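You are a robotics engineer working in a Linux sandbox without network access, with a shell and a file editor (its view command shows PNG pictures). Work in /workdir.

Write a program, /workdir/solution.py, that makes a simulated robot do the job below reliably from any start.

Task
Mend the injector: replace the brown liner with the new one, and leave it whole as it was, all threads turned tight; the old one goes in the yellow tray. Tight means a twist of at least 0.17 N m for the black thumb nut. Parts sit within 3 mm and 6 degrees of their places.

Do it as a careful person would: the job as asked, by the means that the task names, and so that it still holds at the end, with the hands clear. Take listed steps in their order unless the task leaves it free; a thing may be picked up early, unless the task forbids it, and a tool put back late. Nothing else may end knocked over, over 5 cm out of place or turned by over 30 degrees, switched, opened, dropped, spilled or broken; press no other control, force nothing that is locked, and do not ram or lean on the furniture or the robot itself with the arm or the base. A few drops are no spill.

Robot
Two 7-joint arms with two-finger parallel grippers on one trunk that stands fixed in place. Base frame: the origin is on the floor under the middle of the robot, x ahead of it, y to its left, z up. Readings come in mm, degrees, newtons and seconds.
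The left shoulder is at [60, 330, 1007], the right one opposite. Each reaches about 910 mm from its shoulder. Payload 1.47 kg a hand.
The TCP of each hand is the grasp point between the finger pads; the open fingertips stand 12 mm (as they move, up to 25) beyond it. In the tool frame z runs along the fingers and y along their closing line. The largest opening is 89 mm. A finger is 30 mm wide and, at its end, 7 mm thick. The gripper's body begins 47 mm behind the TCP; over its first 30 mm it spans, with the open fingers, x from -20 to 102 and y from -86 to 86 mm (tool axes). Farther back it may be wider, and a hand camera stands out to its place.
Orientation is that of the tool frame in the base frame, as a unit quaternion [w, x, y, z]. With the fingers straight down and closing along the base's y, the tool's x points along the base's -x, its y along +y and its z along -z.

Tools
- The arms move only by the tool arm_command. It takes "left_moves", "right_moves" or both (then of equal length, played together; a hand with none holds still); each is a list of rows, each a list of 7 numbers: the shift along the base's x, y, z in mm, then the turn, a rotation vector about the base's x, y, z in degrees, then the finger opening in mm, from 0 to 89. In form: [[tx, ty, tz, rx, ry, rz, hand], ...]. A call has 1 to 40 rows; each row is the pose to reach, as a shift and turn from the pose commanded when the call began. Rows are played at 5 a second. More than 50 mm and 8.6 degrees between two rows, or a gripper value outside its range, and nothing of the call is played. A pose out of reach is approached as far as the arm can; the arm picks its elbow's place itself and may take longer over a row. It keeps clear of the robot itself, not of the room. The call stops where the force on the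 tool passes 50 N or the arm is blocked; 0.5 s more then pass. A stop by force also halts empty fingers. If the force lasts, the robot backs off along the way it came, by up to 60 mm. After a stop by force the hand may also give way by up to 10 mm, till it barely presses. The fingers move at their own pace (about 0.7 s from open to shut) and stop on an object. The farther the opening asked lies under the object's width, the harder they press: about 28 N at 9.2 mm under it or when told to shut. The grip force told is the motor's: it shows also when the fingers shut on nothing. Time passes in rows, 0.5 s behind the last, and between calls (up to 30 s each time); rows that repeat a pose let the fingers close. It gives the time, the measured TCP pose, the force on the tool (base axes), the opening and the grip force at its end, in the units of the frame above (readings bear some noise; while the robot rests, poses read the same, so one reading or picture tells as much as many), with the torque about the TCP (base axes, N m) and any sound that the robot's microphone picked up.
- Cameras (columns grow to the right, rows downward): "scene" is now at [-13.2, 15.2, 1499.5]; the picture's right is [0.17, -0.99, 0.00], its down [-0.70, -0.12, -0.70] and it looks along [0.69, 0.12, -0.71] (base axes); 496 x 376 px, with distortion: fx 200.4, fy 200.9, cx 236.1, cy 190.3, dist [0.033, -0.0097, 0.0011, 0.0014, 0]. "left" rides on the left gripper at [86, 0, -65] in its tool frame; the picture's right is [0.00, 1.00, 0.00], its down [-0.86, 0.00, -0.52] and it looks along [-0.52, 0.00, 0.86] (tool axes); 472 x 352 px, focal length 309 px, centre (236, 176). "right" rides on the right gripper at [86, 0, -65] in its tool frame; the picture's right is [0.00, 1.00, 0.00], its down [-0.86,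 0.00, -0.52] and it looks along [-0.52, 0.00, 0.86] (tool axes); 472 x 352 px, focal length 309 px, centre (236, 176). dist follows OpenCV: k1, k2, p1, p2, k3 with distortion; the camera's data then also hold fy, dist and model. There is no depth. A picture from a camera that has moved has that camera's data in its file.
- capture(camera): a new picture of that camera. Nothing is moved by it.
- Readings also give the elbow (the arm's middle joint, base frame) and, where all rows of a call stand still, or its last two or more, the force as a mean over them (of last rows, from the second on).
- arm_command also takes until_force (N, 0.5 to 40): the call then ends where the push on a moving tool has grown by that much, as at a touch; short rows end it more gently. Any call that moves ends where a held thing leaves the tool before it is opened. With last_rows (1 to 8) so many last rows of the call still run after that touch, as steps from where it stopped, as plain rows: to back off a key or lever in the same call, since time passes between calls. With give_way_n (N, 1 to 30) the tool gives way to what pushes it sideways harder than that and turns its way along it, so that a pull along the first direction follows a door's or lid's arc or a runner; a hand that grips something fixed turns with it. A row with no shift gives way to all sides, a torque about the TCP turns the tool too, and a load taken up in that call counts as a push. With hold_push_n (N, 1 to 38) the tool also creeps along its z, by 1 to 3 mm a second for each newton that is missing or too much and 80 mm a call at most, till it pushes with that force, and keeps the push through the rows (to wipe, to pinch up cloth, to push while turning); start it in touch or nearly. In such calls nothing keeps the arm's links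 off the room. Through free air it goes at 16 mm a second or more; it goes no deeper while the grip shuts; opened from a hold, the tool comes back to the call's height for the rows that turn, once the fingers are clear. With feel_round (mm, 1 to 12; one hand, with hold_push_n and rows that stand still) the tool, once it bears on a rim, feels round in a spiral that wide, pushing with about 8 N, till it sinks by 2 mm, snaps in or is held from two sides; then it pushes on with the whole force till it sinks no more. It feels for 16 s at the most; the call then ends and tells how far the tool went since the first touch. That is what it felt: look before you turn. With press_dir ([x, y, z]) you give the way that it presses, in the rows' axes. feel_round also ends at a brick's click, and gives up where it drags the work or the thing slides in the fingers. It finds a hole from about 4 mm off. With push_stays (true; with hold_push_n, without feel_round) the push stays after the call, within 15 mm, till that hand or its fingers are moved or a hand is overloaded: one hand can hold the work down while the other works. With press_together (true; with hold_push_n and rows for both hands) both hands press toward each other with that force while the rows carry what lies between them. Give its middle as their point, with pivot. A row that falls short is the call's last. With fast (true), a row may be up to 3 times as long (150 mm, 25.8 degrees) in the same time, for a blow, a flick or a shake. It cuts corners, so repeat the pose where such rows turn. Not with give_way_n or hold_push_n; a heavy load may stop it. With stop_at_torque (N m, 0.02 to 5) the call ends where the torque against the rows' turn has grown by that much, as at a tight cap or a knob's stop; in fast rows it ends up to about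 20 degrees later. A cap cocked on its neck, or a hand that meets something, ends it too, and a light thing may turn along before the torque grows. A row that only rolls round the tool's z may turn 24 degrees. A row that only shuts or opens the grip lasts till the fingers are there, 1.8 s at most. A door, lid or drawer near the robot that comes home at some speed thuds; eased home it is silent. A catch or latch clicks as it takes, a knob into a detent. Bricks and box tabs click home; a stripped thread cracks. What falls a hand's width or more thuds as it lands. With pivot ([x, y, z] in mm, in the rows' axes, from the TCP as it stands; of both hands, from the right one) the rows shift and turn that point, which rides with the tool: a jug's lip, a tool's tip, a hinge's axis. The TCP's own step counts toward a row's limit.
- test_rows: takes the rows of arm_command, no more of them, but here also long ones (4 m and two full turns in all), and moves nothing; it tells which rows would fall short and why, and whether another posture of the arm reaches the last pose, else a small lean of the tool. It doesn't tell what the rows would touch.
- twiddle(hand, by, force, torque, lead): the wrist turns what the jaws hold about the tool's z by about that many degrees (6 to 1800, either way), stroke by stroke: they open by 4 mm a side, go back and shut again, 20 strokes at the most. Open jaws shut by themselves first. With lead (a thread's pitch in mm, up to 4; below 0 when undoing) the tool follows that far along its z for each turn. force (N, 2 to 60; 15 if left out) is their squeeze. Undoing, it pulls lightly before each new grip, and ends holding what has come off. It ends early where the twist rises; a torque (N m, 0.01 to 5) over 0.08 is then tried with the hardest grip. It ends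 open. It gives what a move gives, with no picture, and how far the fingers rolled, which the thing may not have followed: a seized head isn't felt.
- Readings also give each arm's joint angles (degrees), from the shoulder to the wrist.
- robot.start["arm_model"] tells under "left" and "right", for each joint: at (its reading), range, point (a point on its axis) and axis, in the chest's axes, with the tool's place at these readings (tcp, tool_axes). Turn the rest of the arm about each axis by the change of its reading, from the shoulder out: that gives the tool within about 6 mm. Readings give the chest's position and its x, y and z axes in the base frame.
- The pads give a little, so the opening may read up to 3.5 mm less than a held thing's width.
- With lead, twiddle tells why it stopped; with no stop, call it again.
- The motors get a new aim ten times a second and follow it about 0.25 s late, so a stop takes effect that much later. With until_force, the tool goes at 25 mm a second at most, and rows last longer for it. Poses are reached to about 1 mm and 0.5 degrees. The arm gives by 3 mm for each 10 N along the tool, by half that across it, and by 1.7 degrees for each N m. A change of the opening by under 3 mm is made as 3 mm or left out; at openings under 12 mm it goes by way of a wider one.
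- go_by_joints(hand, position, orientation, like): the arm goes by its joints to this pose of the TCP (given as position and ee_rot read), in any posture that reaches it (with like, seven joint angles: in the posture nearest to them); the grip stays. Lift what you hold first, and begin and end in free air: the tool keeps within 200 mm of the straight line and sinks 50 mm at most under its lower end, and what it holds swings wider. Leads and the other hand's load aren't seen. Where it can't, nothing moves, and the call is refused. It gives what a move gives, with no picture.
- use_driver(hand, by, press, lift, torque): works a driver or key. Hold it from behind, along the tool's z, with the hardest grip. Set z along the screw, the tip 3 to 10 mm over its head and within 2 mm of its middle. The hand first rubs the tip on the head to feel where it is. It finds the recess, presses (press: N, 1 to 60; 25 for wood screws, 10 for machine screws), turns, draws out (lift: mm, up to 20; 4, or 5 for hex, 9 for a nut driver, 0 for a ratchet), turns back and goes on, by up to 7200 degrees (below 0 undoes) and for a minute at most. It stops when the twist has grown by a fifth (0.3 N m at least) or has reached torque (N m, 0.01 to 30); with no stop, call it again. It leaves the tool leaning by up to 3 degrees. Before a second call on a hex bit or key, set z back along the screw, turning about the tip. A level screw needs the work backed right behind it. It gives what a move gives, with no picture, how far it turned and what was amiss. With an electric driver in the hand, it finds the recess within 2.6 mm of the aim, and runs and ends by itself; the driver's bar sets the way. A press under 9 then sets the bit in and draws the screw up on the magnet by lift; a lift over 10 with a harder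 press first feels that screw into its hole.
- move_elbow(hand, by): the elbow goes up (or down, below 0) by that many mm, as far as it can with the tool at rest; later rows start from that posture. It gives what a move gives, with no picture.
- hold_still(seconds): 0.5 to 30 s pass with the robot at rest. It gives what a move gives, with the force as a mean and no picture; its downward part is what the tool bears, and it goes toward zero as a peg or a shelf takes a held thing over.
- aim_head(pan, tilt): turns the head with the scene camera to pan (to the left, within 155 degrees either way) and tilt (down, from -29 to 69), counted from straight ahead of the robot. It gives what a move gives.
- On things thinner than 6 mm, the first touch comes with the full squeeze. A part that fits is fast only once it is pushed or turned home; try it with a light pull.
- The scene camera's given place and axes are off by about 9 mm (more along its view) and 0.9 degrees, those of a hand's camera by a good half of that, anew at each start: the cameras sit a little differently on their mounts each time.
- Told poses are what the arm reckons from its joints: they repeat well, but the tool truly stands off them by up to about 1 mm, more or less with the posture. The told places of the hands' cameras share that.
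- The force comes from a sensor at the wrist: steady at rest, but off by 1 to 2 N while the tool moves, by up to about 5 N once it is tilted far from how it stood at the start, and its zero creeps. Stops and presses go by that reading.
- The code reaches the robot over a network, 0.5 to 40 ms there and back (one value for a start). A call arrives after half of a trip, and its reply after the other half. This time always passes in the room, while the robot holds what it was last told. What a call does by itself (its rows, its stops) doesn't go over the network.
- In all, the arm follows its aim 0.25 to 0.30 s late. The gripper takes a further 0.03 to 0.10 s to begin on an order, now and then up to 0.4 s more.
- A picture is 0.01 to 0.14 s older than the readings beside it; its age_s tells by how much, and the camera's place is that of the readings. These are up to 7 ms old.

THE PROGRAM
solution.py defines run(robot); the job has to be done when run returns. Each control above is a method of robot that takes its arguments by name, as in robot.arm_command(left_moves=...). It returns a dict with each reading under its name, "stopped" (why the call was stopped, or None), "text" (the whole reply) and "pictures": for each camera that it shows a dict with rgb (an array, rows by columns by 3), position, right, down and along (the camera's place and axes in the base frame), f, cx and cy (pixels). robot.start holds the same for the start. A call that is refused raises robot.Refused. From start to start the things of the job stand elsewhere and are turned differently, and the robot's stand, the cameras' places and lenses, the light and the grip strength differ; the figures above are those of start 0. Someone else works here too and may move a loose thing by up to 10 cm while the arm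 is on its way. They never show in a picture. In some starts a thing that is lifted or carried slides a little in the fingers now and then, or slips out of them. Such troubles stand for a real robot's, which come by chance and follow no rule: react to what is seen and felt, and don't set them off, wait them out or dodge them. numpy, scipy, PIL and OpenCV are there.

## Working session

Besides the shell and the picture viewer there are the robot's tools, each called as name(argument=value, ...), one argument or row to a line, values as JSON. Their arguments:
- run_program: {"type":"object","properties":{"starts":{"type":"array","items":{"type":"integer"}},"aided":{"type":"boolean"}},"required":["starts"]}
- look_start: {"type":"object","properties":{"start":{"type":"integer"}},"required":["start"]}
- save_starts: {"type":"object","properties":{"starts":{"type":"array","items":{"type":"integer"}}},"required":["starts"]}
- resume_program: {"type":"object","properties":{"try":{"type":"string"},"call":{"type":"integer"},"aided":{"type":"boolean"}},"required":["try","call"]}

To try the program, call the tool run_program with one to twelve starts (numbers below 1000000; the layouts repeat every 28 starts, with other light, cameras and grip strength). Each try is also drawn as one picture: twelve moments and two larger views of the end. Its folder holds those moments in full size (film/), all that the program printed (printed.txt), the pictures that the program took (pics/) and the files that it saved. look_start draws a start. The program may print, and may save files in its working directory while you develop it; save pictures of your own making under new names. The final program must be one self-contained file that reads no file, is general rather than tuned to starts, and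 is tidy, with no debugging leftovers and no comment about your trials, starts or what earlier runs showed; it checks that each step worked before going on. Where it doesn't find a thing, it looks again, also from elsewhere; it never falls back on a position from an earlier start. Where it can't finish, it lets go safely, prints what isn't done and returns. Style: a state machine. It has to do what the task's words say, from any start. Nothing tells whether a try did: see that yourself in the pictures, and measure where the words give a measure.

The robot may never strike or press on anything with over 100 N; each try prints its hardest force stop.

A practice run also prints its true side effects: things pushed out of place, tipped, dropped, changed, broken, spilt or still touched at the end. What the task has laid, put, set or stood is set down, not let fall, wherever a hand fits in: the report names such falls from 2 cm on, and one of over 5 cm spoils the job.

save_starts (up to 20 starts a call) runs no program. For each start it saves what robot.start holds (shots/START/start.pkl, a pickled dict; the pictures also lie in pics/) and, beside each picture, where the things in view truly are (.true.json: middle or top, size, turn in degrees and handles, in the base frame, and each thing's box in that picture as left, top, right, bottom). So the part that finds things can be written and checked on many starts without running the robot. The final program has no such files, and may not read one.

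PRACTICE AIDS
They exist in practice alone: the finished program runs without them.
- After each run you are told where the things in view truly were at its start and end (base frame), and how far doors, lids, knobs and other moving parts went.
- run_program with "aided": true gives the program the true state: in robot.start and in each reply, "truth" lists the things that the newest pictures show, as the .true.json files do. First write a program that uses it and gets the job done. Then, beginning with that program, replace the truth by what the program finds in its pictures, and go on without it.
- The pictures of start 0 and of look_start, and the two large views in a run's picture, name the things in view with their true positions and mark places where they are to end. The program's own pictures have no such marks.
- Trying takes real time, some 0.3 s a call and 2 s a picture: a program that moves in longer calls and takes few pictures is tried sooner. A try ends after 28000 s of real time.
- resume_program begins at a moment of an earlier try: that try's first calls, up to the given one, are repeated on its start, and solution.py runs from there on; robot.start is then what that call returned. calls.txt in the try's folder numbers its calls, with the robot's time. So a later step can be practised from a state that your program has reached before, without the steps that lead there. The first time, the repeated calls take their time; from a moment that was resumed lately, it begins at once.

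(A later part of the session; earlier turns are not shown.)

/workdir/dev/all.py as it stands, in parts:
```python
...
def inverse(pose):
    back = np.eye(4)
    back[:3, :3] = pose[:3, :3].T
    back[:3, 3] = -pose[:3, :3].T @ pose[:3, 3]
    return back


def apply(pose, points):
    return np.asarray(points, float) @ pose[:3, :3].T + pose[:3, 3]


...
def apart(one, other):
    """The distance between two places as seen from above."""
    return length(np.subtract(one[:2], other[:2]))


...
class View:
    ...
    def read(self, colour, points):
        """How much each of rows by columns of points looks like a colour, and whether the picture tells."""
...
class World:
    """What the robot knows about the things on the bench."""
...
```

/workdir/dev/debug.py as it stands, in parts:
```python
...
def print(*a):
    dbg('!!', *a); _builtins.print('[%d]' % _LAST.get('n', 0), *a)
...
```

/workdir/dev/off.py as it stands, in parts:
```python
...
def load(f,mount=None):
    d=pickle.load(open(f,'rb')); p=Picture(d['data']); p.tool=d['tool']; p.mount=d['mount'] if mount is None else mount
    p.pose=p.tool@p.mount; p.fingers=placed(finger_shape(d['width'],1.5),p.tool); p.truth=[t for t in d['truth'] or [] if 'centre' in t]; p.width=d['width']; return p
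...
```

View /workdir/runs/017_start0/film.png

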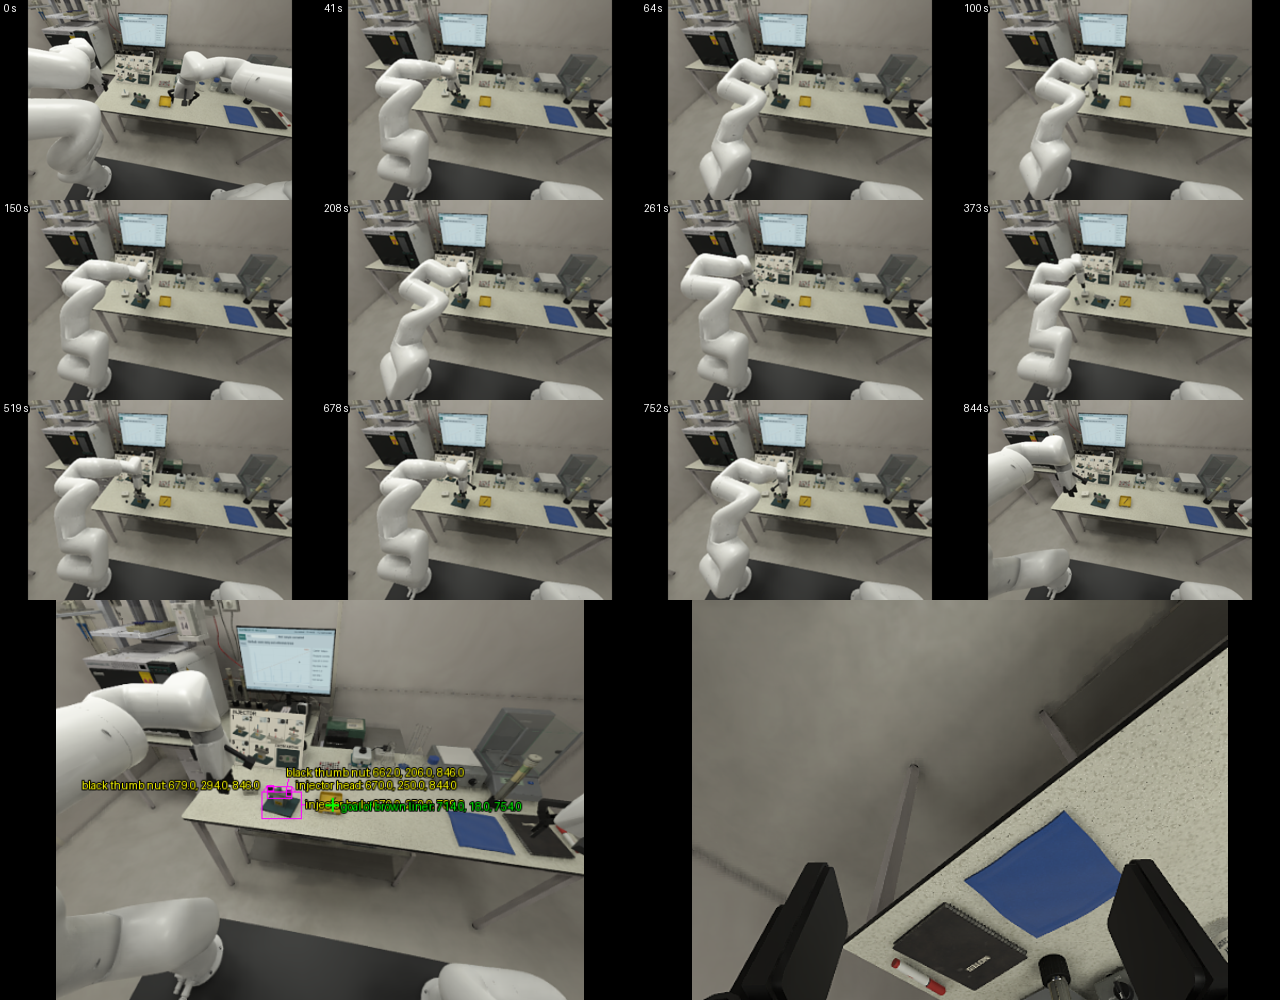

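```bash
cd /workdir; for s in 2 5 9 14 20 24 11; do echo "--- $s"; grep twist runs/017_start$s/log.txt | awk '{ if ($5=="5.0") printf "\n"; printf "%s ", $6}'; echo; done; echo; grep -A22 '!! fit' runs/017_start11/log.txt | cut -c1-170; grep -B4 -A22 '!! take' runs/017_start14/log.txt | cut -c1-170
```

```text
--- 2

0.07 0.09 0.12 0.09 0.21 0.13 0.1 0.11 0.13 0.23 0.19 0.21 0.24 0.21 0.18 0.21 0.05 0.18 0.39 
0.08 0.08 0.13 0.02 0.13 0.15 0.2 0.18 0.22 0.24 0.2 0.17 0.12 0.15 0.17 0.22 0.14 0.22 0.15 0.07 0.07 0.16 0.24 0.21 0.24 
--- 5

0.07 0.05 0.13 0.17 0.14 0.19 0.21 0.26 0.24 0.27 0.2 0.2 0.17 0.19 0.07 0.13 0.27 0.24 0.1 0.17 0.08 0.16 0.15 0.31 
0.04 0.11 0.11 0.14 0.07 0.16 0.15 0.16 0.23 0.24 0.32 
--- 9

0.06 0.05 0.13 0.16 0.15 0.15 0.23 0.28 
0.05 0.09 0.1 0.11 0.16 0.14 0.15 0.13 0.06 0.19 0.15 0.28 
--- 14

0.12 0.11 0.14 0.16 0.22 0.21 0.28 
0.07 0.07 0.09 0.13 0.12 0.21 0.21 0.17 0.22 0.26 0.2 0.17 0.13 0.1 0.15 0.33 
--- 20

0.07 0.1 0.11 0.12 0.17 0.18 0.25 0.25 0.23 0.19 0.2 0.15 0.13 0.31 
0.07 0.06 0.11 0.11 0.11 0.18 0.18 0.11 0.12 0.19 0.24 0.22 0.27 0.21 0.17 0.17 0.08 0.11 0.23 0.26 0.26 0.18 0.15 0.11 0.19 0.19 0.16 0.17 0.11 0.03 0.18 0.24 
--- 24

0.08 0.08 0.12 0.15 0.21 0.14 0.28 
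0.08 0.07 0.13 0.12 0.16 0.21 0.21 0.16 0.08 0.15 0.21 0.25 0.26 0.27 0.18 0.17 0.1 0.08 0.25 0.3 
--- 11

0.03 0.06 0.09 0.11 0.17 0.09 0.17 0.24 0.2 0.27 0.18 0.19 0.16 0.0 0.15 0.32 
0.08 0.07 0.14 0.12 0.05 0.19 0.12 0.16 0.13 0.29 

[213 448s v28] !! fit: it slipped out of the fingers
[213 448s v28] == recover the head
[214 449s v28] == search the head
[224 461s v32] again injector 0.77 [-0.3 -1.1  0. ] -1.44
[224 461s v32] again tray 0.84 [ 2.4 -2.   0. ] 0.73
[224 461s v32] again rod 0.22 [592. 182. 750.]
[224 461s v32] speck [574.  76. 782.] 0.5 -0.02
[232 472s v36] speck [574.  76. 766.] 0.51 -0.0
[232 472s v36] the head lost [-1.4 -4.3 -2.3 -9.1  1.1  1.3] 0.75 751
[232 472s v36] the head lost [-0.8  0.3 -0.2 -2.   1.6 -2.3] 0.16 120
[232 472s v36] the head lost [-0.8  1.4 -1.4  2.8  0.8  1.7] 0.13 125
[232 472s v36] the head lost [ 0.4 -2.3 -3.1 -5.5 -1.9  4.9] 0.27 265
[232 472s v36] the head lost [-1.9  4.   0.1  8.3  3.   4. ] 0.15 147
[232 472s v36] the head lost [ 0.2  2.2 -0.6  2.  -2.6 -0.6] 0.19 188
[232 472s v36] found the head bench [573.5  74.7 768.2] 0.0 0.0
[232 472s v36] == take the head
[237 484s v38] the head bench [-0.  0.  0. -0.  0. -0.] 0.76 381
[237 484s v38] choice 199.69 [573.5  74.7 786.7] 136.66 0.0 -0.0 True
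[241 498s v38] held [-0.2  0.4 14.3] 22.8 -0.0 True
[242 499s v38] == fit the head
[246 505s v39] the injector [ 0.4 -0.2 -0.1] 0.93 197
[246 505s v39] the head hand [-0.2 -0.   0.3 -0.  -0.  -0. ] 0.62 61
[253 515s v39] gap 13.11 [-0.2  0.3 -0.7]
[247 506s v31] the injector [-0.4  0.  -0. ] 0.97 261
[247 506s v31] the seal ring injector [-0.1  0.2 -0.1 -0.  -0.  -0. ] 1.0 30
[247 506s v31] == take the head
[252 511s v33] the head bench [-0.6 -0.  -0.  -0.   0.   0.3] 0.55 273
[252 511s v33] !! take: the head isn't where it was
[252 511s v33] == recover the head
[253 512s v33] == search the head
[263 522s v37] again injector 0.78 [-0.8  2.9  0. ] -2.11
[263 522s v37] again tray 0.59 [-4.4 18.5  0. ] 3.24
[263 522s v37] again rod 0.21 [650.  -6. 750.]
[263 522s v37] speck [600. 140. 782.] 0.52 -0.0
[271 533s v41] speck [600. 140. 766.] 0.55 -0.0
[271 533s v41] the head lost [ 0.2 -0.3 -1.4 -0.3 -1.  -2.9] 0.76 762
[271 533s v41] the head lost [-1.2 -0.3 -0.5 -0.9  2.5  1.3] 0.13 123
[271 533s v41] the head lost [-0.1  2.8 -3.3  5.6 -2.1  2.2] 0.19 183
[271 533s v41] the head lost [-0.6  0.3  0.1 -2.   1.4 -8.3] 0.12 112
[271 533s v41] the head lost [-0.5 -0.9 -0.4 -2.1  1.9  1.2] 0.1 89
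[271 533s v41] the head lost [-2.8  0.6  2.5 -1.2  4.2 -0.2] 0.18 142
[271 533s v41] found the head bench [600.1 140.1 767.8] 0.0 0.0
[271 533s v41] == take the head
[276 547s v43] the head bench [-0.   0.1 -0.   0.   0.  -0.1] 0.63 315
[276 547s v43] choice 196.83 [600.  140.1 786.7] 228.2 0.0 -0.0 True
[283 564s v43] held [-0.3 -0.3 13.6] 22.9 -0.0 True
[284 566s v43] == fit the head
[288 572s v44] the injector [0.4 0.1 0. ] 0.99 209
[288 572s v44] the head hand [-0.3 -0.1  0.3 -0.  -0.   0. ] 0.81 91
[293 583s v44] gap 0.42 [ 0.3 -0.2  0.3]
```

```bash
cd /workdir; for k in 'hand \[' 'injector \[.* 0\.[0-6]' 'gap' 'brown [0-9]' 'short' 'held' ; do echo "--- $k"; grep -h "$k" runs/017_start*/log.txt | cut -d']' -f2- | cut -c1-110 | sort | awk '{printf "%s |", $0} END {print ""}' | cut -c1-3500; done
```

```text
--- hand \[
 the first thumb nut hand [ 0.1 -0.1  0.  -0.  -0.  -0. ] 1.0 35 | the first thumb nut hand [ 0.2  0.1 -0.1  0.  -0.   0. ] 1.0 33 | the first thumb nut hand [ 0.2 -0.  -0.2 -0.   0.   0. ] 1.0 31 | the first thumb nut hand [ 0.8  0.1  0.1 -0.   0.  -0. ] 1.0 33 | the first thumb nut hand [-0.1 -0.2  0.8  0.  -0.   0. ] 1.0 35 | the first thumb nut hand [-0.2  0.   0.2 -0.  -0.  -0. ] 1.0 30 | the first thumb nut hand [-0.4  0.1  0.4 -0.  -0.  -0. ] 1.0 30 | the first thumb nut hand [-0.5 -0.1  0.4  0.  -0.  -0. ] 1.0 34 | the first thumb nut hand [0.7 0.2 0.7 0.  0.  0. ] 1.0 31 | the head hand [ 0.1  0.2  1.   0.   0.  -0.2] 0.81 108 | the head hand [ 0.2  0.1  0.3 -0.   0.   0.3] 0.59 74 | the head hand [ 0.4 -0.1  0.4 -0.   0.   0.1] 0.65 72 | the head hand [-0.   0.2  0.6  0.  -0.   0.1] 0.65 77 | the head hand [-0.1  0.   0.   0.   0.   0. ] 0.63 62 | the head hand [-0.2  0.1  0.9 -0.   0.  -0. ] 0.72 93 | the head hand [-0.2 -0.   0.3 -0.  -0.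  -0. ] 0.62 61 | the head hand [-0.2 -0.1  0.2  0.  -0.  -0. ] 0.65 82 | the head hand [-0.3 -0.1  0.3 -0.  -0.   0. ] 0.81 91 | the new liner hand [ 0.1 -0.3 -0.1 -0.  -0.   0. ] 0.93 64 | the new liner hand [ 0.1 -0.4 -1.2 -0.  -0.   0. ] 0.83 54 | the new liner hand [ 0.1 -0.5  0.4 -0.  -0.   0. ] 0.96 66 | the new liner hand [ 0.2  0.  -0.9 -0.  -0.   0. ] 0.98 62 | the new liner hand [ 0.2  0.2 -0.4  0.  -0.   0. ] 0.91 61 | the new liner hand [ 0.3  0.4  0.8  0.  -0.   0. ] 0.9 56 | the new liner hand [ 0.3 -0.  -0.3 -0.  -0.  -0. ] 0.92 56 | the new liner hand [ 0.3 -0.1  0.2  0.  -0.  -0. ] 0.95 59 | the new liner hand [ 0.3 -0.2 -0.5  0.  -0.   0. ] 0.98 62 | the new liner hand [-0.1 -0.1 -1.  -0.   0.  -0. ] 0.96 66 | the seal ring hand [ 0.2  0.1  0.4  0.   0.  -0. ] 1.0 13 | the seal ring hand [ 0.2  0.1  0.7  0.   0.  -0. ] 1.0 12 | the seal ring hand [ 0.2  0.2 -0.6  0.   0.   0. ] 1.0 12 | the seal ring hand [ 0.2 -0.   0.3  0.   0.   0. ] 1.0 12 | the seal ring hand [ 0.2 -0.1  0.2  0.   0.   0. ] 1.0 11 | the seal ring hand [ 0.2 -0.1  2.  -0.   0.   0. ] 1.0 11 | the seal ring hand [ 0.2 -0.2  0.8 -0.   0.  -0. ] 1.0 11 | the seal ring hand [ 0.3  0.   0.2 -0.   0.   0. ] 1.0 11 | the second thumb nut hand [ 0.  -0.   0.3 -0.  -0.   0. ] 1.0 19 | the second thumb nut hand [ 0.  -0.2  0.8  0.   0.   0. ] 1.0 22 | the second thumb nut hand [ 0.1 -0.   0.1 -0.   0.   0. ] 1.0 22 | the second thumb nut hand [ 0.2  0.1  0.2  0.   0.  -0. ] 1.0 24 | the second thumb nut hand [-0.1  0.2  0.4  0.  -0.  -0. ] 1.0 18 | the second thumb nut hand [-0.1 -0.1  2.6  0.  -0.   0. ] 1.0 19 | the second thumb nut hand [-0.2  0.1  0.1 -0.  -0.  -0. ] 1.0 20 | the second thumb nut hand [0.1 0.2 0.2 0.  0.  0. ] 0.95 19 |
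--- injector \[.* 0\.[0-6]
 injector [575.8 120.  750. ] 110.78 tray 0.81 [ 626. -102.  750.] holder 0.57 [670. 364. 750.] | the first thumb nut injector [ 0.   0.1 -0.3  0.  -0.  -0. ] 0.87 111 | the first thumb nut injector [ 0.1  0.  -0.1 -0.   0.  -0. ] 0.9 113 | the first thumb nut injector [ 0.1  0.  -0.2  0.   0.   0. ] 0.69 45 | the first thumb nut injector [ 0.1  0.  -0.2  0.   0.   0. ] 0.87 55 | the first thumb nut injector [ 0.1  0.1 -0.3  0.   0.   0. ] 0.71 44 | the first thumb nut injector [ 0.1 -0.   0.4 -0.  -0.   0. ] 0.75 48 | the first thumb nut injector [ 0.1 -0.  -0.4  0.   0.  -0. ] 0.95 60 | the first thumb nut injector [ 0.1 -0.1 -0.3  0.   0.   0. ] 0.86 54 | the first thumb nut injector [ 0.2  0.   0.   0.   0.  -0. ] 0.75 48 | the first thumb nut injector [ 0.4  0.1  1.   0.   0.  -0. ] 0.77 49 | the first thumb nut injector [-0.   0.1  0.  -0.  -0.  -0. ] 0.97 62 | the first thumb nut injector [-0.  -0.   0.2  0.   0.  -0. ] 0.89 72 | the first thumb nut injector [-0.  -0.  -0.2 -0.  -0.   0. ] 0.64 37 | the first thumb nut injector [-0.  -0.2  0.4  0.  -0.  -0. ] 0.74 46 | the first thumb nut injector [-0.1  0.1  0.2 -0.  -0.   0. ] 0.85 105 | the first thumb nut injector [-0.1  0.1 -0.1 -0.  -0.   0. ] 0.89 56 | the first thumb nut injector [-0.1  0.3  0.2 -0.  -0.  -0. ] 0.86 112 | the first thumb nut injector [-0.1 -0.1 -0.3  0.   0.   0. ] 0.66 41 | the first thumb nut injector [-0.1 -0.2  0.1  0.  -0.  -0. ] 0.71 47 | the first thumb nut injector [-0.1 -0.3  0.2  0.  -0.   0. ] 0.74 45 | the first thumb nut injector [-0.2  0.2  0.1 -0.  -0.  -0. ] 0.95 59 | the first thumb nut injector [-0.2  0.3  0.3 -0.  -0.  -0. ] 0.94 59 | the first thumb nut injector [-0.2 -0.   0.3  0.  -0.   0. ] 0.95 59 | the first thumb nut injector [-0.2 -0.2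  0.6  0.   0.   0. ] 0.78 49 | the first thumb nut injector [-0.4  0.   0.4 -0.  -0.  -0. ] 0.87 89 | the first thumb nut injector [-0.4  0.5 -0.  -0.  -0.   0. ] 0.77 48 | the head injector [ 0.1  0.   0.4  0.   0.  -0. ] 0.65 83 | the head injector [ 0.1 -0.3  0.6  0.  -0.  -0. ] 0.72 93 | the head injector [ 0.2 -0.1  0.2 -0.   0.   0. ] 0.84 135 | the head injector [ 0.4  0.2 -0.4  0.   0.   0. ] 0.74 102 | the head injector [ 0.4 -0.1  0.6 -0.  -0.  -0. ] 0.83 118 | the head injector [-0.1  0.2  1.1  0.  -0.   0. ] 0.81 61 | the head injector [-0.1  0.3  0.8  0.  -0.   0. ] 0.81 62 | the head injector [-0.1 -0.2  0.5  0.  -0.  -0. ] 0.84 68 | the head injector [-0.1 -0.4  0.3  0.  -0.  -0. ] 0.82 63 | the head injector [-0.2  0.   0.4  0.  -0.   0. ] 0.77 53 | the head injector [-0.2  0.5  1.1 -0.  -0.   0. ] 0.82 67 | the head injector [-0.2 -0.3  0.1  0.  -0.   0. ] 0.82 135 | the head injector [0.1 0.3 0.4 0.  0.  0. ] 0.85 135 | the injector [ 0.   0.1 -0.1] 0.86 199 | the injector [ 0.   0.1 -0.1] 0.87 262 | the injector [ 0.   0.5 -0.1] 0.95 243 | the injector [ 0.1  0.  -0.1] 0.87 242 | the injector [ 0.1  0.  -0.1] 0.87 270 | the injector [ 0.1  0.1 -0. ] 0.94 237 | the injector [ 0.1  0.2 -0. ] 0.99 210 | the injector [ 0.1  0.5 -0. ] 0.96 205 | the injector [ 0.1  0.5 -0.1] 0.99 285 | the injector [ 0.1 -0.  -0. ] 0.89 201 | the injector [ 0.1 -0.1  0. ] 0.95 243 | the injector [ 0.1 -0.1  0.1] 0.93 305 | the injector [ 0.1 -0.1  0.1] 0.94 230 | the injector [ 0.1 -0.1  0.1] 0.95 185 | the injector [ 0.1 -0.1 -0. ] 0.87 173 | the injector [ 0.1 -0.1 -0. ] 0.92 294 | the injector [ 0.1 -0.2  0.1] 0.96 239 | the injector [ 0.1 -0.2 -0.1] 0.83 205 | the injector [ 0.1 -0.3  0. ] 0.91 2
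--- gap
 gap -0.0 [-0.4 -0.7  0.4] | gap -0.01 [ 0.7 -0.8 -0.4] | gap -0.06 [ 0.6 -0.6  0.3] | gap -0.06 [0.1 0.1 0.2] | gap -0.12 [0.4 0.  0.2] | gap -0.13 [0.  0.1 0. ] | gap -0.21 [ 0.1 -0.1  0.1] | gap -0.28 [-0.2 -0.2  0.5] | gap -0.29 [ 0.6 -0.4  0.2] | gap -0.33 [-0.8  0.1  0. ] | gap -0.39 [0.3 0.2 0.6] | gap -0.56 [-0.3 -0.7  0.4] | gap -0.84 [0.1 0.2 1.2] | gap -1.07 [ 0.   0.1 -0.1] | gap -1.6 [ 0.   0.7 -0.1] | gap 0.04 [0.3 0.7 0. ] | gap 0.06 [-0.1 -1.1 -0.2] | gap 0.07 [0.2 0.2 0.3] | gap 0.09 [ 0.7 -0.2  0.8] | gap 0.11 [ 0.1 -1.  -0.1] | gap 0.12 [-0.1 -0.4  0.6] | gap 0.16 [0.1 0.8 1.2] | gap 0.21 [ 0.1 -0.6  0.2] | gap 0.21 [-0.6 -0.3  0.4] | gap 0.21 [0.  0.2 0.3] | gap 0.25 [-0.2 -0.3  0.8] | gap 0.32 [-0.2  0.2  0.4] | gap 0.34 [ 0.1 -0.5  0.3] | gap 0.37 [0.1 0.2 0.9] | gap 0.39 [ 0.1 -0.7  0.4] | gap 0.39 [0.2 0.2 0.7] | gap 0.42 [ 0.3 -0.2  0.3] | gap 0.51 [ 0.3 -0.3  0.3] | gap 0.54 [ 0.  -0.2  0. ] | gap 0.64 [0.  0.7 0.8] | gap 0.68 [-0.1  0.1  0.8] | gap 0.7 [-0.2  0.7  0.7] | gap 0.71 [-0.1 -0.1  1.3] | gap 0.9 [-0.1  0.3  0.3] | gap 0.95 [ 0.1 -0.3  0.4] | gap 13.11 [-0.2  0.3 -0.7] | gap 23.56 [ 0.   1.3 -1.2] | gap 26.15 [-0.7  0.7 -1. ] | gap 6.69 [-0.7 -0.7 -0.3] |
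--- brown [0-9]
 brown 1077.11 | brown 1125.29 | brown 1220.83 | brown 548.29 | brown 780.93 | brown 819.64 | brown 903.31 | brown 912.46 |
--- short
 short 2.98 | short 3.51 | short 4.68 | short 4.75 | short 4.8 | short 4.84 | short 4.85 | short 4.85 | short 4.88 | short 4.9 | short 4.91 | short 4.93 | short 4.95 | short 4.97 | short 4.97 | short 5.0 | short 5.0 | short 5.06 | short 5.08 | short 5.15 | short 5.15 | short 5.18 | short 5.19 | short 5.19 | short 5.28 | short 5.55 | short 5.64 | short 5.7 | short 5.73 | short 5.89 | short 5.89 | short 5.91 | short 6.07 | short 6.17 | short 6.22 | short 6.53 | short 6.62 | short 7.17 | short 7.36 | short 8.73 |
--- held
 held [ 0.   0.2 15.3] 24.0 0.0 True | held [ 0.  -0.1 18.4] 24.0 -0.0 True | held [ 0.  -0.2 14.8] 22.8 0.0 True | held [ 0.1  0.1 23.2] 15.0 0.0 True | held [ 0.1  0.2 14.4] 22.8 0.0 True | held [ 0.1  0.2 14.4] 24.5 0.0 True | held [ 0.1  0.4 18.6] 25.3 -0.0 True | held [ 0.1  0.4 23.5] 15.6 -0.0 True | held [ 0.1 -0.  15.4] 23.9 0.0 True | held [ 0.2  0.  22.4] 6.0 -0.0 True | held [ 0.2  0.1 22.9] 16.1 0.0 True | held [ 0.2  0.3 23.3] 15.3 -0.0 True | held [ 0.2 -0.3 23.2] 6.5 -0.0 True | held [ 0.2 -0.3 23.3] 6.4 0.0 True | held [ 0.2 -0.4 18.7] 24.5 0.0 True | held [ 0.3  0.1 14.6] 22.8 0.0 True | held [ 0.3 -0.1 18.6] 24.8 -0.0 True | held [ 0.3 -0.3 14.4] 22.9 0.0 True | held [ 0.3 -0.5 15. ] 22.8 -0.0 True | held [ 0.4  0.1 15.7] 24.8 0.0 True | held [ 0.4  0.3 14.2] 22.8 0.0 True | held [ 0.4 -0.4 18.6] 24.8 -0.0 True | held [ 0.5  0.1 18.2] 24.3 0.0 True | held [ 0.5  0.1 22.3] 15.2 0.0 True | held [ 0.5 -0.4 17.7] 24.8 0.0 True | held [ 0.6 -0.1 22.7] 15.3 0.0 True | held [ 0.7 -0.3 22.3] 15.4 0.0 True | held [ 0.8  0.4 15.1] 23.9 0.0 True | held [ 1.1  0.4 14.8] 24.8 0.0 True | held [-0.   0.1 22.4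] 15.7 -0.0 True | held [-0.   0.2 15. ] 24.0 0.0 True | held [-0.   0.2 18.4] 25.0 0.0 True | held [-0.  -0.1 21.8] 15.2 0.0 True | held [-0.  -0.4 14. ] 22.8 0.0 True | held [-0.  -0.4 21.7] 15.2 0.0 True | held [-0.1  0.1 21.9] 15.2 0.0 True | held [-0.1  0.2 15.3] 24.9 0.0 True | held [-0.1  0.2 18.2] 24.5 0.0 True | held [-0.1  0.3 18. ] 24.5 -0.0 True | held [-0.1  0.3 23.3] 6.1 0.0 True | held [-0.1  0.4 15.8] 24.8 0.0 True | held [-0.1  0.8 18.3] 24.4 0.0 True | held [-0.1 -0.  14.8] 24.0 0.0 True | held [-0.1 -0.1 14.4] 22.7 0.0 True | held [-0.1 -0.1 14.7] 24.9 0.0 True | held [-0.1 -0.1 18.8] 24.1 -0.0 True | held [-0.1 -0.1 22.1] 16.0 0.0 True | held [-0.1 -0.2 14.9] 22.8 0.0 True | held [-0.1 -0.3 14.8] 22.9 0.0 True | held [-0.1 -0.4 22.6] 6.0 0.0 True | held [-0.2  0.  15.2] 24.5 0.0 True | held [-0.2  0.  18.2] 25.0 -0.0 True | held [-0.2  0.1 23.1] 15.2 0.0 True | held [-0.2  0.2 14.9] 24.8 0.0 True | held [-0.2  0.4 14.3] 22.8 -0.0 True | held [-0.2 -0.2 14.3] 22.8 -0.0 True | held [-0.2 -0.3 15.1] 22.9 0.0 True | held [-0.2 -0.5 22.9] 6.3 -0.0 True | held [-0.3  0.1 22.2] 16.0 0.0 True | held [-0.3  0.2 17.7] 24.8 -0.0 True | held [-0.3 -0.3 13.6] 22.9 -0.0 True | held [-0.3 -0.3 14.6] 22.7 0.0 True | held [-0.4 -0.  23.2] 5.9 -0.0 True | held [-0.4 -0.  23.3] 6.1 -0.0 True | held [-0.4 -0.1 14.8] 22.8 0.0 True | held [-0.5  0.2 14.4] 22.8 -0.0 True | held [-0.6  0.2 15.4] 24.8 0.0 True | held [-0.6  0.3 15.3] 23.9 0.0 True | held [-0.6 -0.2 18.2] 24.3 0.0 True | held [-0.6 -0.2 21.7] 16.1 -0.0 True | held [-0.6 -0.3 17.8] 24.8 -0.0 True | held [-0.6 -0.3 21.9] 16.0 0.0 True | held [-1.  -0.1 14.6] 24.9 0.0 True | held [11.9  0.3 23.8] 6.0 -45.0 False | held [11.9 -0.1 24.9] 6.5 -45.0 False | held [11.9 -0.2 23.9] 6.4 -45.0 False | held [12.1  0.1 24.2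] 6.5 -45.0 False | held [12.1 -0.3 24.7] 6.0 -45.0 False | held [12.2  0.5 24.8] 5.9 -45.0 False | held [12.2 -0.2 24.4] 6.5 -45.0 False | held [12.7 -0.1 24.1] 6.1 -45.0 False |
```

```bash
cd /workdir; grep -B3 -A6 -E 'gap (13|23|26|6)\.' runs/017_start*/log.txt | sed 's/runs.017_//; s/.log.txt//' | cut -c1-150; sed -n '/^246 /,/^262 /p' runs/017_start11/trace.txt | cut -c1-230
```

```text
start11-[242 499s v38] == fit the head
start11-[246 505s v39] the injector [ 0.4 -0.2 -0.1] 0.93 197
start11-[246 505s v39] the head hand [-0.2 -0.   0.3 -0.  -0.  -0. ] 0.62 61
start11:[253 515s v39] gap 13.11 [-0.2  0.3 -0.7]
start11-[256 518s v40] the injector [ 0.1  0.2 -0. ] 0.99 210
start11-[256 518s v40] the head hand [-0.1  0.   0.   0.   0.   0. ] 0.63 62
start11-[261 529s v40] gap 0.71 [-0.1 -0.1  1.3]
start11-[265 532s v41] the injector [-0.1  0.2  0. ] 0.92 284
start11-[265 532s v41] the head injector [-0.1 -0.2  0.5  0.  -0.  -0. ] 0.84 68
start11-[265 532s v41] == take the first thumb nut
--
start14-[182 404s v23] == fit the new liner
start14-[187 412s v24] the injector [-0.1  0.1 -0.1] 0.98 247
start14-[187 412s v24] the new liner hand [-0.1 -0.1 -1.  -0.   0.  -0. ] 0.96 66
start14:[198 426s v24] gap 26.15 [-0.7  0.7 -1. ]
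start14-[201 431s v25] the injector [-0.5 -0.3  0.1] 0.97 246
start14-[201 431s v25] the new liner hand [ 0.2  0.2 -0.4  0.  -0.   0. ] 0.91 61
start14:[207 440s v25] gap 23.56 [ 0.   1.3 -1.2]
start14-[210 445s v26] the injector [0.5 0.7 0.1] 0.98 249
start14-[210 445s v26] the new liner hand [ 0.1 -0.3 -0.1 -0.  -0.   0. ] 0.93 64
start14-[220 463s v26] gap -1.6 [ 0.   0.7 -0.1]
start14-[224 467s v27] the injector [-0.1 -0.5 -0. ] 0.97 241
start14-[224 467s v27] the new liner injector [ 0.   0.1 -0.6 -0.   0.  -0. ] 0.77 24
start14-[224 467s v27] == take the seal ring
--
start24-[253 511s v35] == fit the first thumb nut
start24-[257 518s v36] the injector [-0.   0.2  0. ] 0.9 181
start24-[257 518s v36] the first thumb nut hand [-0.4  0.1  0.4 -0.  -0.  -0. ] 1.0 30
start24:[262 525s v36] gap 6.69 [-0.7 -0.7 -0.3]
start24-[265 527s v37] the injector [ 0.1 -0.1 -0. ] 0.87 173
start24-[265 527s v37] the first thumb nut hand [-0.2  0.   0.2 -0.  -0.  -0. ] 1.0 30
start24-[268 532s v37] gap 0.06 [-0.1 -1.1 -0.2]
start24-[272 536s v38] the injector [-0.   0.2  0.2] 0.84 185
start24-[272 536s v38] the first thumb nut injector [-0.2  0.2  0.1 -0.  -0.  -0. ] 0.95 59
start24-[272 536s v38] == screw the first thumb nut
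246 capture left v039
247 506.2 arm 2x[ 0.2  0.6 -6.1  0.  -0.   0.1 13. ] -> [650.5, 209.8, 891.7] w22.8 g25 F[0.0, 0.0, -0.5] T[0.0, 0.01, 0.01] J[-1, 30, 16, 89, -9, 62, -126] 
248 507.2 arm 2x[ 0.4 -0.7 -0.2  0.  -0.  -0.  13. ] -> [650.6, 208.6, 891.3] w22.8 g25 F[-0.1, -0.1, -0.5] T[0.01, 0.0, 0.01] J[-1, 30, 16, 89, -9, 62, -126] 
249 508.1 arm 2x[ 0.3  0.5  0.2  0.  -0.   0.1 13. ] -> [651.9, 208.8, 892.1] w22.8 g26 F[0.2, -0.1, -0.6] T[0.0, 0.04, 0.02] J[-1, 31, 16, 89, -9, 62, -126] 
250 510.5 arm 30x[  0.    0.  -33.6   0.    0.    0.   13. ] until_force=3.0 -> [651.5, 208.6, 884.3] w22.8 g25 F[-0.4, 0.0, 0.5] T[0.05, 0.01, 0.02] J[-1, 31, 16, 90, -9, 61, -126] stopped in row 9 (left hand): the force on the t
251 511.8 arm 23x[  0.4   0.2 -25.8   0.    0.    0.   13. ] until_force=3.0 -> [651.1, 208.9, 883.2] w22.8 g26 F[0.3, 0.0, -0.4] T[0.02, 0.04, 0.0] J[-1, 31, 16, 90, -9, 61, -126] stopped in row 4 (left hand): the force on the to
252 514.1 arm 22x[  0.8  -0.1 -24.7   0.    0.    0.   13. ] until_force=3.0 -> [651.4, 209.3, 875.7] w22.8 g26 F[-0.1, 0.1, -0.6] T[0.0, 0.07, 0.02] J[-1, 32, 16, 90, -9, 60, -126] stopped in row 9 (left hand): the force on the t
253 515.2 arm 16x[  0.5  -0.5 -17.2   0.    0.    0.   13. ] until_force=3.0 -> [651.3, 208.9, 875.6] w22.8 g26 F[-0.2, 0.3, -0.7] T[0.02, 0.05, 0.02] J[-1, 32, 16, 90, -10, 60, -125] stopped in row 3 (left hand): the force on the
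254 517.4 arm 8x[ 0.   0.  15.9  0.   0.   0.  13. ] until_force=6.0 -> [652.1, 209.0, 891.7] w22.8 g25 F[0.2, 0.0, -0.7] T[-0.01, 0.03, 0.01] J[-1, 31, 16, 89, -9, 62, -126] 
255 518.4 arm 2x[-1.2  0.1  5.8  0.  -0.   0.1 13. ] -> [650.9, 208.8, 897.2] w22.8 g26 F[0.3, 0.1, -0.6] T[0.0, 0.05, 0.01] J[-1, 30, 16, 89, -9, 62, -126] 
256 capture left v040
257 519.5 arm 2x[-0.   0.6 -5.7  0.  -0.   0.  13. ] -> [650.8, 209.9, 891.3] w22.8 g26 F[0.2, 0.0, -0.5] T[0.01, 0.03, 0.01] J[-1, 30, 16, 89, -9, 62, -126] 
258 520.4 arm 2x[ 0.1 -0.5  0.2  0.  -0.   0.  13. ] -> [651.1, 208.8, 891.2] w22.8 g26 F[0.0, -0.1, -0.6] T[0.01, 0.0, 0.0] J[-1, 30, 16, 89, -9, 62, -126] 
259 521.4 arm 2x[-0.2  0.6  0.3  0.  -0.   0.  13. ] -> [650.9, 209.5, 891.8] w22.8 g25 F[0.1, -0.3, -0.5] T[0.04, 0.01, 0.0] J[-1, 30, 16, 89, -9, 62, -126] 
260 527.4 arm 29x[  0.    0.  -33.3   0.    0.    0.   13. ] until_force=3.0 -> [650.9, 209.1, 863.2] w22.8 g25 F[-0.2, 0.1, 1.2] T[-0.03, 0.06, -0.01] J[-1, 32, 16, 91, -10, 58, -125] stopped in row 27 (left hand): the force on t
261 528.6 arm 5x[ 0.   0.4 -4.7  0.   0.   0.  13. ] until_force=3.0 -> [650.8, 209.3, 863.2] w22.8 g25 F[-0.1, -0.1, 1.3] T[0.02, 0.01, 0.0] J[-1, 32, 16, 91, -10, 58, -125] stopped in row 4 (left hand): the force on the tool cha
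262 529.8 arm 2x[ 0.  0.  0.  0.  0.  0. 37.] -> [650.8, 209.3, 863.2] w36.8 g0 F[0.3, -0.1, 0.7] T[0.0, 0.04, 0.01] J[-1, 32, 16, 91, -10, 58, -125] 
```

```bash
cd /workdir; sed -n '/^183 /,/^222 /p' runs/017_start14/trace.txt | sed 's/J\[.*\]//' | cut -c1-260
```

```text
183 405.6 arm 4x[ 0.   0.  71.6 -0.1 -0.2 -0.   0. ] -> [703.9, 225.3, 951.0] w5.9 g27 F[0.4, -0.1, -0.2] T[0.01, 0.04, 0.01]  
184 410.4 arm 21x[ -90.8 -246.5    0.2    0.4    0.  -153.2    0. ] -> [613.0, -21.3, 952.2] w5.9 g27 F[0.1, -0.2, -0.3] T[0.04, 0.02, -0.01]  
185 411.5 arm 2x[  0.1   0.1 -26.    0.1   0.3   0.    0. ] -> [612.6, -20.8, 924.6] w5.9 g27 F[0.4, 0.1, -0.5] T[-0.02, 0.06, 0.0]  
186 412.5 arm 2x[ 0.5 -0.4  1.6 -0.2 -0.3  0.   0. ] -> [614.0, -21.7, 926.8] w5.9 g27 F[0.1, -0.2, -0.7] T[0.03, 0.01, 0.0]  
187 capture left v024
188 413.6 arm 2x[-1.2  0.4 -5.6  0.3 -0.2 -0.   0. ] -> [612.5, -20.8, 921.4] w5.9 g27 F[0.2, -0.2, -0.5] T[0.04, 0.02, 0.01]  
189 414.5 arm 2x[ 0.3 -0.5 -0.2  0.2  0.3 -0.   0. ] -> [612.7, -21.7, 920.6] w5.9 g27 F[0.3, -0.2, -0.5] T[0.02, 0.04, 0.02]  
190 415.5 arm 2x[ 0.1  0.4  0.6 -0.4  0.3 -0.   0. ] -> [613.2, -21.0, 921.5] w5.9 g27 F[0.0, 0.0, -0.4] T[0.0, 0.0, -0.01]  
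191 416.9 arm 8x[  0.    0.  -30.3   0.    0.    0.    0. ] until_force=4.0 -> [612.7, -21.0, 912.3] w5.9 g27 F[0.1, 0.0, -0.3] T[-0.01, 0.0, 0.0]  stopped in row 4 (left hand): the force on the tool changed by as much as was asked; the commanded pose now lies
192 418.6 arm 6x[  0.5   0.  -21.1   0.    0.    0.    0. ] until_force=4.0 -> [612.6, -21.0, 891.5] w5.9 g27 F[0.1, 0.2, -0.3] T[0.02, 0.0, 0.01]  
193 419.6 arm 2x[ 0.6  0.   0.   0.1 -0.3  0.   0. ] -> [613.1, -21.4, 891.0] w5.9 g26 F[-1.5, 1.7, -0.6] T[0.09, 0.19, 0.0]  
194 420.6 arm 2x[ 0.1  0.4  0.5 -0.4 -0.1 -0.   0. ] -> [613.5, -20.4, 892.6] w5.9 g27 F[-1.8, 1.4, -0.4] T[0.04, 0.18, 0.0]  
195 421.5 arm 2x[-0.3 -0.6 -1.1  0.1 -0.2 -0.   0. ] -> [613.2, -21.0, 892.1] w5.9 g27 F[-2.0, 1.5, -0.4] T[0.1, 0.17, 0.0]  
196 423.8 arm 36x[  0.    0.  -40.9   0.    0.    0.    0. ] until_force=3.0 -> [613.2, -21.0, 883.0] w5.9 g27 F[-0.7, 0.6, -0.6] T[0.06, 0.06, 0.01]  stopped in row 9 (left hand): the force on the tool changed by as much as was asked; the commanded pose now l
197 424.9 arm 28x[  0.    0.  -31.8   0.    0.    0.    0. ] until_force=3.0 -> [612.9, -21.0, 881.8] w5.9 g27 F[-0.4, 0.4, -0.6] T[0.09, 0.09, 0.0]  stopped in row 3 (left hand): the force on the tool changed by as much as was asked; the commanded pose now li
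198 426.0 arm 27x[  0.3   0.  -30.6   0.    0.    0.    0. ] until_force=3.0 -> [612.9, -21.0, 881.3] w5.9 g28 F[-0.7, 0.7, -1.0] T[0.03, 0.07, 0.0]  stopped in row 3 (left hand): the force on the tool changed by as much as was asked; the commanded pose now li
199 430.0 arm 17x[ 0.   0.  39.9  0.   0.   0.   0. ] until_force=6.0 -> [613.4, -21.0, 921.7] w5.9 g27 F[0.1, 0.2, -0.2] T[-0.04, 0.0, 0.0]  
200 430.9 arm 2x[-0.6 -0.3  5.5  0.2  0.3 -0.   0. ] -> [613.0, -22.5, 927.5] w5.9 g27 F[0.1, 0.2, 0.0] T[-0.03, 0.0, 0.01]  
201 capture left v025
202 432.0 arm 2x[ 0.5  0.6 -6.   0.3  0.4  0.1  0. ] -> [613.8, -21.5, 921.3] w5.9 g28 F[0.1, 0.1, -0.5] T[-0.02, 0.01, 0.01]  
203 433.0 arm 2x[-0.3 -0.4  0.2 -0.2 -0.3  0.1  0. ] -> [613.9, -21.5, 921.6] w5.9 g26 F[0.0, 0.1, -0.5] T[-0.02, -0.01, 0.01]  
204 433.9 arm 2x[-0.4 -0.4 -0.1 -0.2 -0.3  0.1  0. ] -> [612.6, -21.3, 921.6] w5.9 g27 F[0.2, -0.2, -0.5] T[0.02, 0.01, 0.0]  
205 436.1 arm 8x[  0.    0.  -30.1   0.    0.    0.    0. ] until_force=4.0 -> [612.7, -21.7, 891.3] w5.9 g28 F[-0.2, 2.2, 0.0] T[0.11, 0.12, 0.0]  
206 439.1 arm 35x[ -0.1   0.4 -39.8   0.    0.    0.    0. ] until_force=3.0 -> [612.7, -21.1, 879.1] w5.9 g28 F[-0.1, 1.7, -1.2] T[-0.04, -0.01, 0.0]  stopped in row 13 (left hand): the force on the tool changed by as much as was asked; the commanded pose now
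207 440.3 arm 24x[ -0.1  -0.2 -27.6   0.    0.    0.    0. ] until_force=3.0 -> [612.7, -21.1, 879.1] w5.9 g27 F[0.0, 1.3, -1.2] T[0.01, 0.02, 0.01]  stopped in row 3 (left hand): the force on the tool changed by as much as was asked; the commanded pose now li
208 444.5 arm 18x[ 0.   0.  42.4  0.   0.   0.   0. ] until_force=6.0 -> [612.7, -22.0, 922.1] w5.9 g27 F[-0.1, 0.2, -0.3] T[-0.03, -0.01, -0.01]  
209 445.4 arm 2x[0.8 0.1 5.4 0.2 0.3 0.1 0. ] -> [613.4, -22.1, 927.9] w5.9 g27 F[0.0, 0.0, 0.0] T[-0.01, -0.01, 0.01]  
210 capture left v026
211 446.5 arm 2x[-0.9  0.4 -6.3 -0.1 -0.2  0.2  0. ] -> [612.4, -21.9, 920.6] w5.9 g27 F[0.0, 0.0, -0.2] T[-0.03, -0.01, 0.0]  
212 447.5 arm 2x[ 0.1  0.2  1.   0.1  0.2 -0.3  0. ] -> [613.1, -21.9, 922.1] w5.9 g27 F[0.1, 0.3, -0.2] T[-0.06, 0.0, 0.0]  
213 448.4 arm 2x[-0.6  0.2 -0.5  0.1  0.2  0.2  0. ] -> [611.9, -21.1, 922.0] w5.9 g27 F[-0.2, 0.2, -0.4] T[-0.04, -0.04, 0.01]  
214 450.6 arm 8x[  0.    0.  -30.4   0.    0.    0.    0. ] until_force=4.0 -> [612.1, -21.8, 891.5] w5.9 g27 F[0.2, -0.7, -0.3] T[-0.01, 0.0, 0.01]  
215 451.6 arm 2x[-0.2  0.7  0.  -0.1  0.3  0.   0. ] -> [612.4, -21.3, 891.9] w5.9 g27 F[1.3, -1.5, -0.1] T[-0.14, -0.07, 0.01]  
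216 452.5 arm 2x[-0.5  0.2 -0.4  0.3 -0.  -0.1  0. ] -> [611.6, -20.6, 891.2] w5.9 g27 F[1.1, -1.3, -0.5] T[-0.17, -0.13, 0.01]  
217 453.5 arm 2x[ 0.3 -0.5  0.3  0.1  0.  -0.   0. ] -> [611.8, -20.8, 891.1] w5.9 g27 F[0.7, -0.6, -0.4] T[-0.09, -0.06, 0.01]  
218 460.4 arm 34x[  0.1  -0.3 -39.5   0.    0.    0.    0. ] until_force=3.0 -> [612.1, -20.6, 855.2] w5.9 g28 F[0.5, 0.9, -0.8] T[-0.07, -0.02, 0.01]  stopped in row 32 (left hand): the force on the tool changed by as much as was asked; the commanded pose now
219 462.0 arm 5x[-0.2 -0.5 -3.6  0.   0.   0.   0. ] until_force=3.0 -> [612.3, -20.6, 854.2] w5.9 g27 F[0.3, 1.1, -0.9] T[-0.04, -0.03, 0.01]  stopped in row 5 (left hand): the force on the tool changed by as much as was asked; the commanded pose now lies on 
220 463.4 arm 4x[-0.4 -0.5 -2.6  0.   0.   0.   0. ] until_force=3.0 -> [612.5, -20.5, 854.0] w5.9 g27 F[0.0, 0.7, -0.1] T[-0.01, -0.02, 0.01]  stopped in row 4 (left hand): the force on the tool changed by as much as was asked; the commanded pose now lies on 
221 464.5 arm 2x[ 0.   0.   0.   0.   0.   0.  20.4] -> [612.5, -20.5, 854.1] w20.0 g0 F[-0.1, 0.2, -0.2] T[-0.04, -0.02, 0.0]  
222 465.9 arm 4x[ 0.   0.  12.   0.   0.   0.  20.4] until_force=4.0 -> [612.3, -20.4, 866.1] w20.0 g0 F[0.3, 0.2, -0.3] T[-0.04, 0.03, 0.0]  
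```

```bash
cd /workdir/dev; cat > t_drop.py <<'EOF'
exec(open('/workdir/dev/off.py').read())
import os
NAMES=['black thumb nut','black thumb nut','injector head','graphite seal ring','brown liner','new liner']
class FakeHand: pose=np.eye(4); pitch=0.0
def episodes(pattern):
    for run in sorted(glob.glob(pattern)):
        groups=[]
        for f in sorted(glob.glob(run+'/v*.pkl')):
            d=pickle.load(open(f,'rb'))
            if not d['tag']: continue
            kind,k=d['tag']
            if kind=='high' and (not groups or len(groups[-1]['high'])==4): groups.append(dict(run=run,k=k,high=[],close=[],oblique=[],known=d['known']))
            groups[-1][kind].append(f)
        yield from groups
def world_of(ep):
    w=World(FakeHand()); kn=ep['known']
    w.injector,w.tray,w.holder=kn['injector'],kn['tray'],kn['holder']
    for p,(place,pose,thread) in zip(w.parts,kn['parts']): p.place,p.pose,p.thread=place,pose,thread
    return w
def truths(ep,kinds=('close','oblique')):
    out={}
    for kind in kinds:
        for f in ep[kind]:
            for t in load(f).truth:
                if t['name']==NAMES[ep['k']]: out[tuple(t['centre'])]=t
    return list(out.values())
if __name__=='__main__':
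    eps=[]
    for ep in list(episodes('/workdir/runs/015_start*'))+list(episodes('/workdir/runs/016_start*')):
        if not ep['close']: continue
        spot=np.mean([load(f).tool[:3,3] for f in ep['close']],0)
        ts=truths(ep)
        if not ts: continue
        t=min(ts,key=lambda t:apart(t['centre'],spot)); ep['t']=t; ep['all']=ts
        w=world_of(ep); ep['local']=apply(inverse(w.injector),t['centre'])
        if ep['k']==2 and abs(ep['local'][2]-94)<3: continue
        print(len(eps),ep['run'][-11:],ep['k'],t['centre'],'local',ep['local'].round(),'tilt',t['tilt'],'yaw',t['yaw'],'off',round(apart(t['centre'],spot)))
        eps.append(ep)
    pickle.dump(eps,open('/workdir/tmp/eps.pkl','wb'))
EOF
python3 t_drop.py; nproc
```

```text
0 /015_start0 0 [649.0, 378.0, 760.0] local [122.  43.  10.] tilt 0 yaw -103.0 off 0
1 015_start12 0 [573.0, 60.0, 772.0] local [ 12. -56.  22.] tilt 0 yaw 84.0 off 0
2 015_start12 1 [728.0, 174.0, 762.0] local [ 171. -165.   12.] tilt 90 yaw -129.0 off 62
3 015_start16 0 [672.0, 135.0, 760.0] local [100. -17.  10.] tilt 0 yaw -179.0 off 0
4 015_start16 1 [810.0, 247.0, 760.0] local [272. -59.  10.] tilt 180 yaw 93.0 off 67
5 015_start23 0 [757.0, 242.0, 760.0] local [145.  -5.  10.] tilt 180 yaw 66.0 off 14
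6 015_start23 1 [648.0, 86.0, 851.0] local [-46.   1. 101.] tilt 0 yaw 153.0 off 1
7 015_start26 0 [587.0, 207.0, 772.0] local [32. 38. 22.] tilt 180 yaw -9.0 off 0
8 015_start26 1 [580.0, 120.0, 760.0] local [-27. 102.  10.] tilt 180 yaw 63.0 off 1
9 /015_start3 0 [599.0, 207.0, 760.0] local [122. -48.  10.] tilt 0 yaw -161.0 off 0
10 /015_start7 0 [536.0, 106.0, 851.0] local [ 46.  -0. 101.] tilt 0 yaw -30.0 off 0
11 /015_start9 0 [635.0, 187.0, 760.0] local [ 42. -80.  10.] tilt 180 yaw -75.0 off 0
12 /015_start9 1 [612.0, 95.0, 772.0] local [-36. -25.  22.] tilt 180 yaw -49.0 off 1
13 /016_start0 2 [647.0, 417.0, 768.0] local [159.  52.  18.] tilt 0 yaw 33.0 off 0
14 /016_start0 3 [721.0, 221.0, 766.0] local [-20. -56.  16.] tilt 0 yaw 25.0 off 0
15 /016_start0 4 [652.0, 152.0, 753.0] local [-101.   -1.    3.] tilt 90 yaw 44.0 off 0
16 /016_start0 5 [559.0, 113.0, 753.0] local [-156.   84.    3.] tilt 90 yaw 46.0 off 0
17 /016_start1 2 [516.0, 112.0, 768.0] local [-69. 116.  18.] tilt 0 yaw -47.0 off 1
18 /016_start1 3 [601.0, 90.0, 754.0] local [-127.   50.    4.] tilt 0 yaw -69.0 off 0
19 /016_start1 4 [506.0, 3.0, 753.0] local [-162.  175.    3.] tilt 90 yaw -79.0 off 0
20 /016_start1 5 [589.0, 227.0, 805.0] local [ 1. -1. 55.] tilt 0 yaw -104.0 off 1
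21 016_start12 2 [651.0, 109.0, 768.0] local [  84. -113.   18.] tilt 0 yaw -88.0 off 0
22 016_start12 3 [579.0, 96.0, 766.0] local [ 48. -50.  16.] tilt 0 yaw -58.0 off 0
23 016_start12 4 [487.0, -64.0, 753.0] local [-134.  -16.    3.] tilt 90 yaw -149.0 off 0
24 016_start12 5 [572.0, 168.0, 753.0] local [113. -19.   3.] tilt 90 yaw -141.0 off 0
25 016_start16 2 [557.0, -46.0, 768.0] local [-114.  -33.   18.] tilt 0 yaw -45.0 off 1
26 016_start16 3 [600.0, -80.0, 765.0] local [-116.  -88.   15.] tilt 0 yaw -30.0 off 0
27 016_start16 4 [601.0, -35.0, 753.0] local [-80. -62.   3.] tilt 90 yaw 55.0 off 0
28 016_start16 5 [599.0, 65.0, 805.0] local [-1. -0. 55.] tilt 0 yaw -164.0 off 0
29 016_start23 2 [610.0, -12.0, 768.0] local [-148.  -23.   18.] tilt 0 yaw -55.0 off 0
30 016_start23 3 [653.0, 18.0, 754.0] local [-99. -42.   4.] tilt 0 yaw -102.0 off 0
31 016_start23 4 [738.0, 49.0, 753.0] local [-26. -96.   3.] tilt 90 yaw 5.0 off 46
32 016_start23 5 [672.0, 114.0, 829.0] local [-9. -5. 79.] tilt 90 yaw -4.0 off 0
33 016_start26 2 [570.0, 70.0, 768.0] local [-58. 143.  18.] tilt 0 yaw -5.0 off 1
34 016_start26 3 [601.0, 100.0, 754.0] local [-57. 100.   4.] tilt 0 yaw -113.0 off 0
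35 016_start26 4 [556.0, -54.0, 757.0] local [-139.  238.    7.] tilt 90 yaw 60.0 off 1
36 016_start26 5 [659.0, 228.0, 765.0] local [ -2. -29.  15.] tilt 90 yaw 46.0 off 0
37 /016_start3 2 [688.0, 180.0, 768.0] local [  85. -133.   18.] tilt 0 yaw -59.0 off 0
38 /016_start3 3 [660.0, 161.0, 754.0] local [  69. -103.    4.] tilt 0 yaw -16.0 off 0
39 /016_start3 4 [523.0, -36.0, 753.0] local [-110.   56.    3.] tilt 90 yaw -138.0 off 0
40 /016_start3 5 [567.0, 81.0, 805.0] local [ 1. -1. 55.] tilt 0 yaw -54.0 off 0
41 /016_start4 2 [481.0, 58.0, 768.0] local [ 39. 120.  18.] tilt 0 yaw -55.0 off 0
42 /016_start4 3 [687.0, 284.0, 758.0] local [ 140. -169.    8.] tilt 90 yaw 122.0 off 21
43 /016_start4 4 [593.0, -97.0, 753.0] local [-151.   95.    3.] tilt 90 yaw 121.0 off 0
44 /016_start4 5 [609.0, 119.0, 801.0] local [ 32. -22.  51.] tilt 0 yaw -69.0 off 0
45 /016_start7 2 [581.0, 209.0, 763.0] local [  68. -110.   13.] tilt 100 yaw -14.0 off 0
46 /016_start7 3 [659.0, -1.0, 754.0] local [-115.   17.    4.] tilt 0 yaw -29.0 off 0
47 /016_start7 4 [571.0, -44.0, 753.0] local [-68. 102.   3.] tilt 90 yaw -46.0 off 0
48 /016_start7 5 [573.0, 80.0, 805.0] local [ 1. -0. 55.] tilt 0 yaw -13.0 off 1
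49 /016_start9 2 [599.0, 270.0, 768.0] local [131. -75.  18.] tilt 0 yaw -5.0 off 0
50 /016_start9 3 [613.0, 25.0, 754.0] local [-103.   -1.    4.] tilt 0 yaw -36.0 off 1
51 /016_start9 4 [508.0, 27.0, 753.0] local [-63.  96.   3.] tilt 90 yaw 82.0 off 0
52 /016_start9 5 [576.0, 120.0, 805.0] local [-1. -0. 55.] tilt 0 yaw -89.0 off 1
2
```

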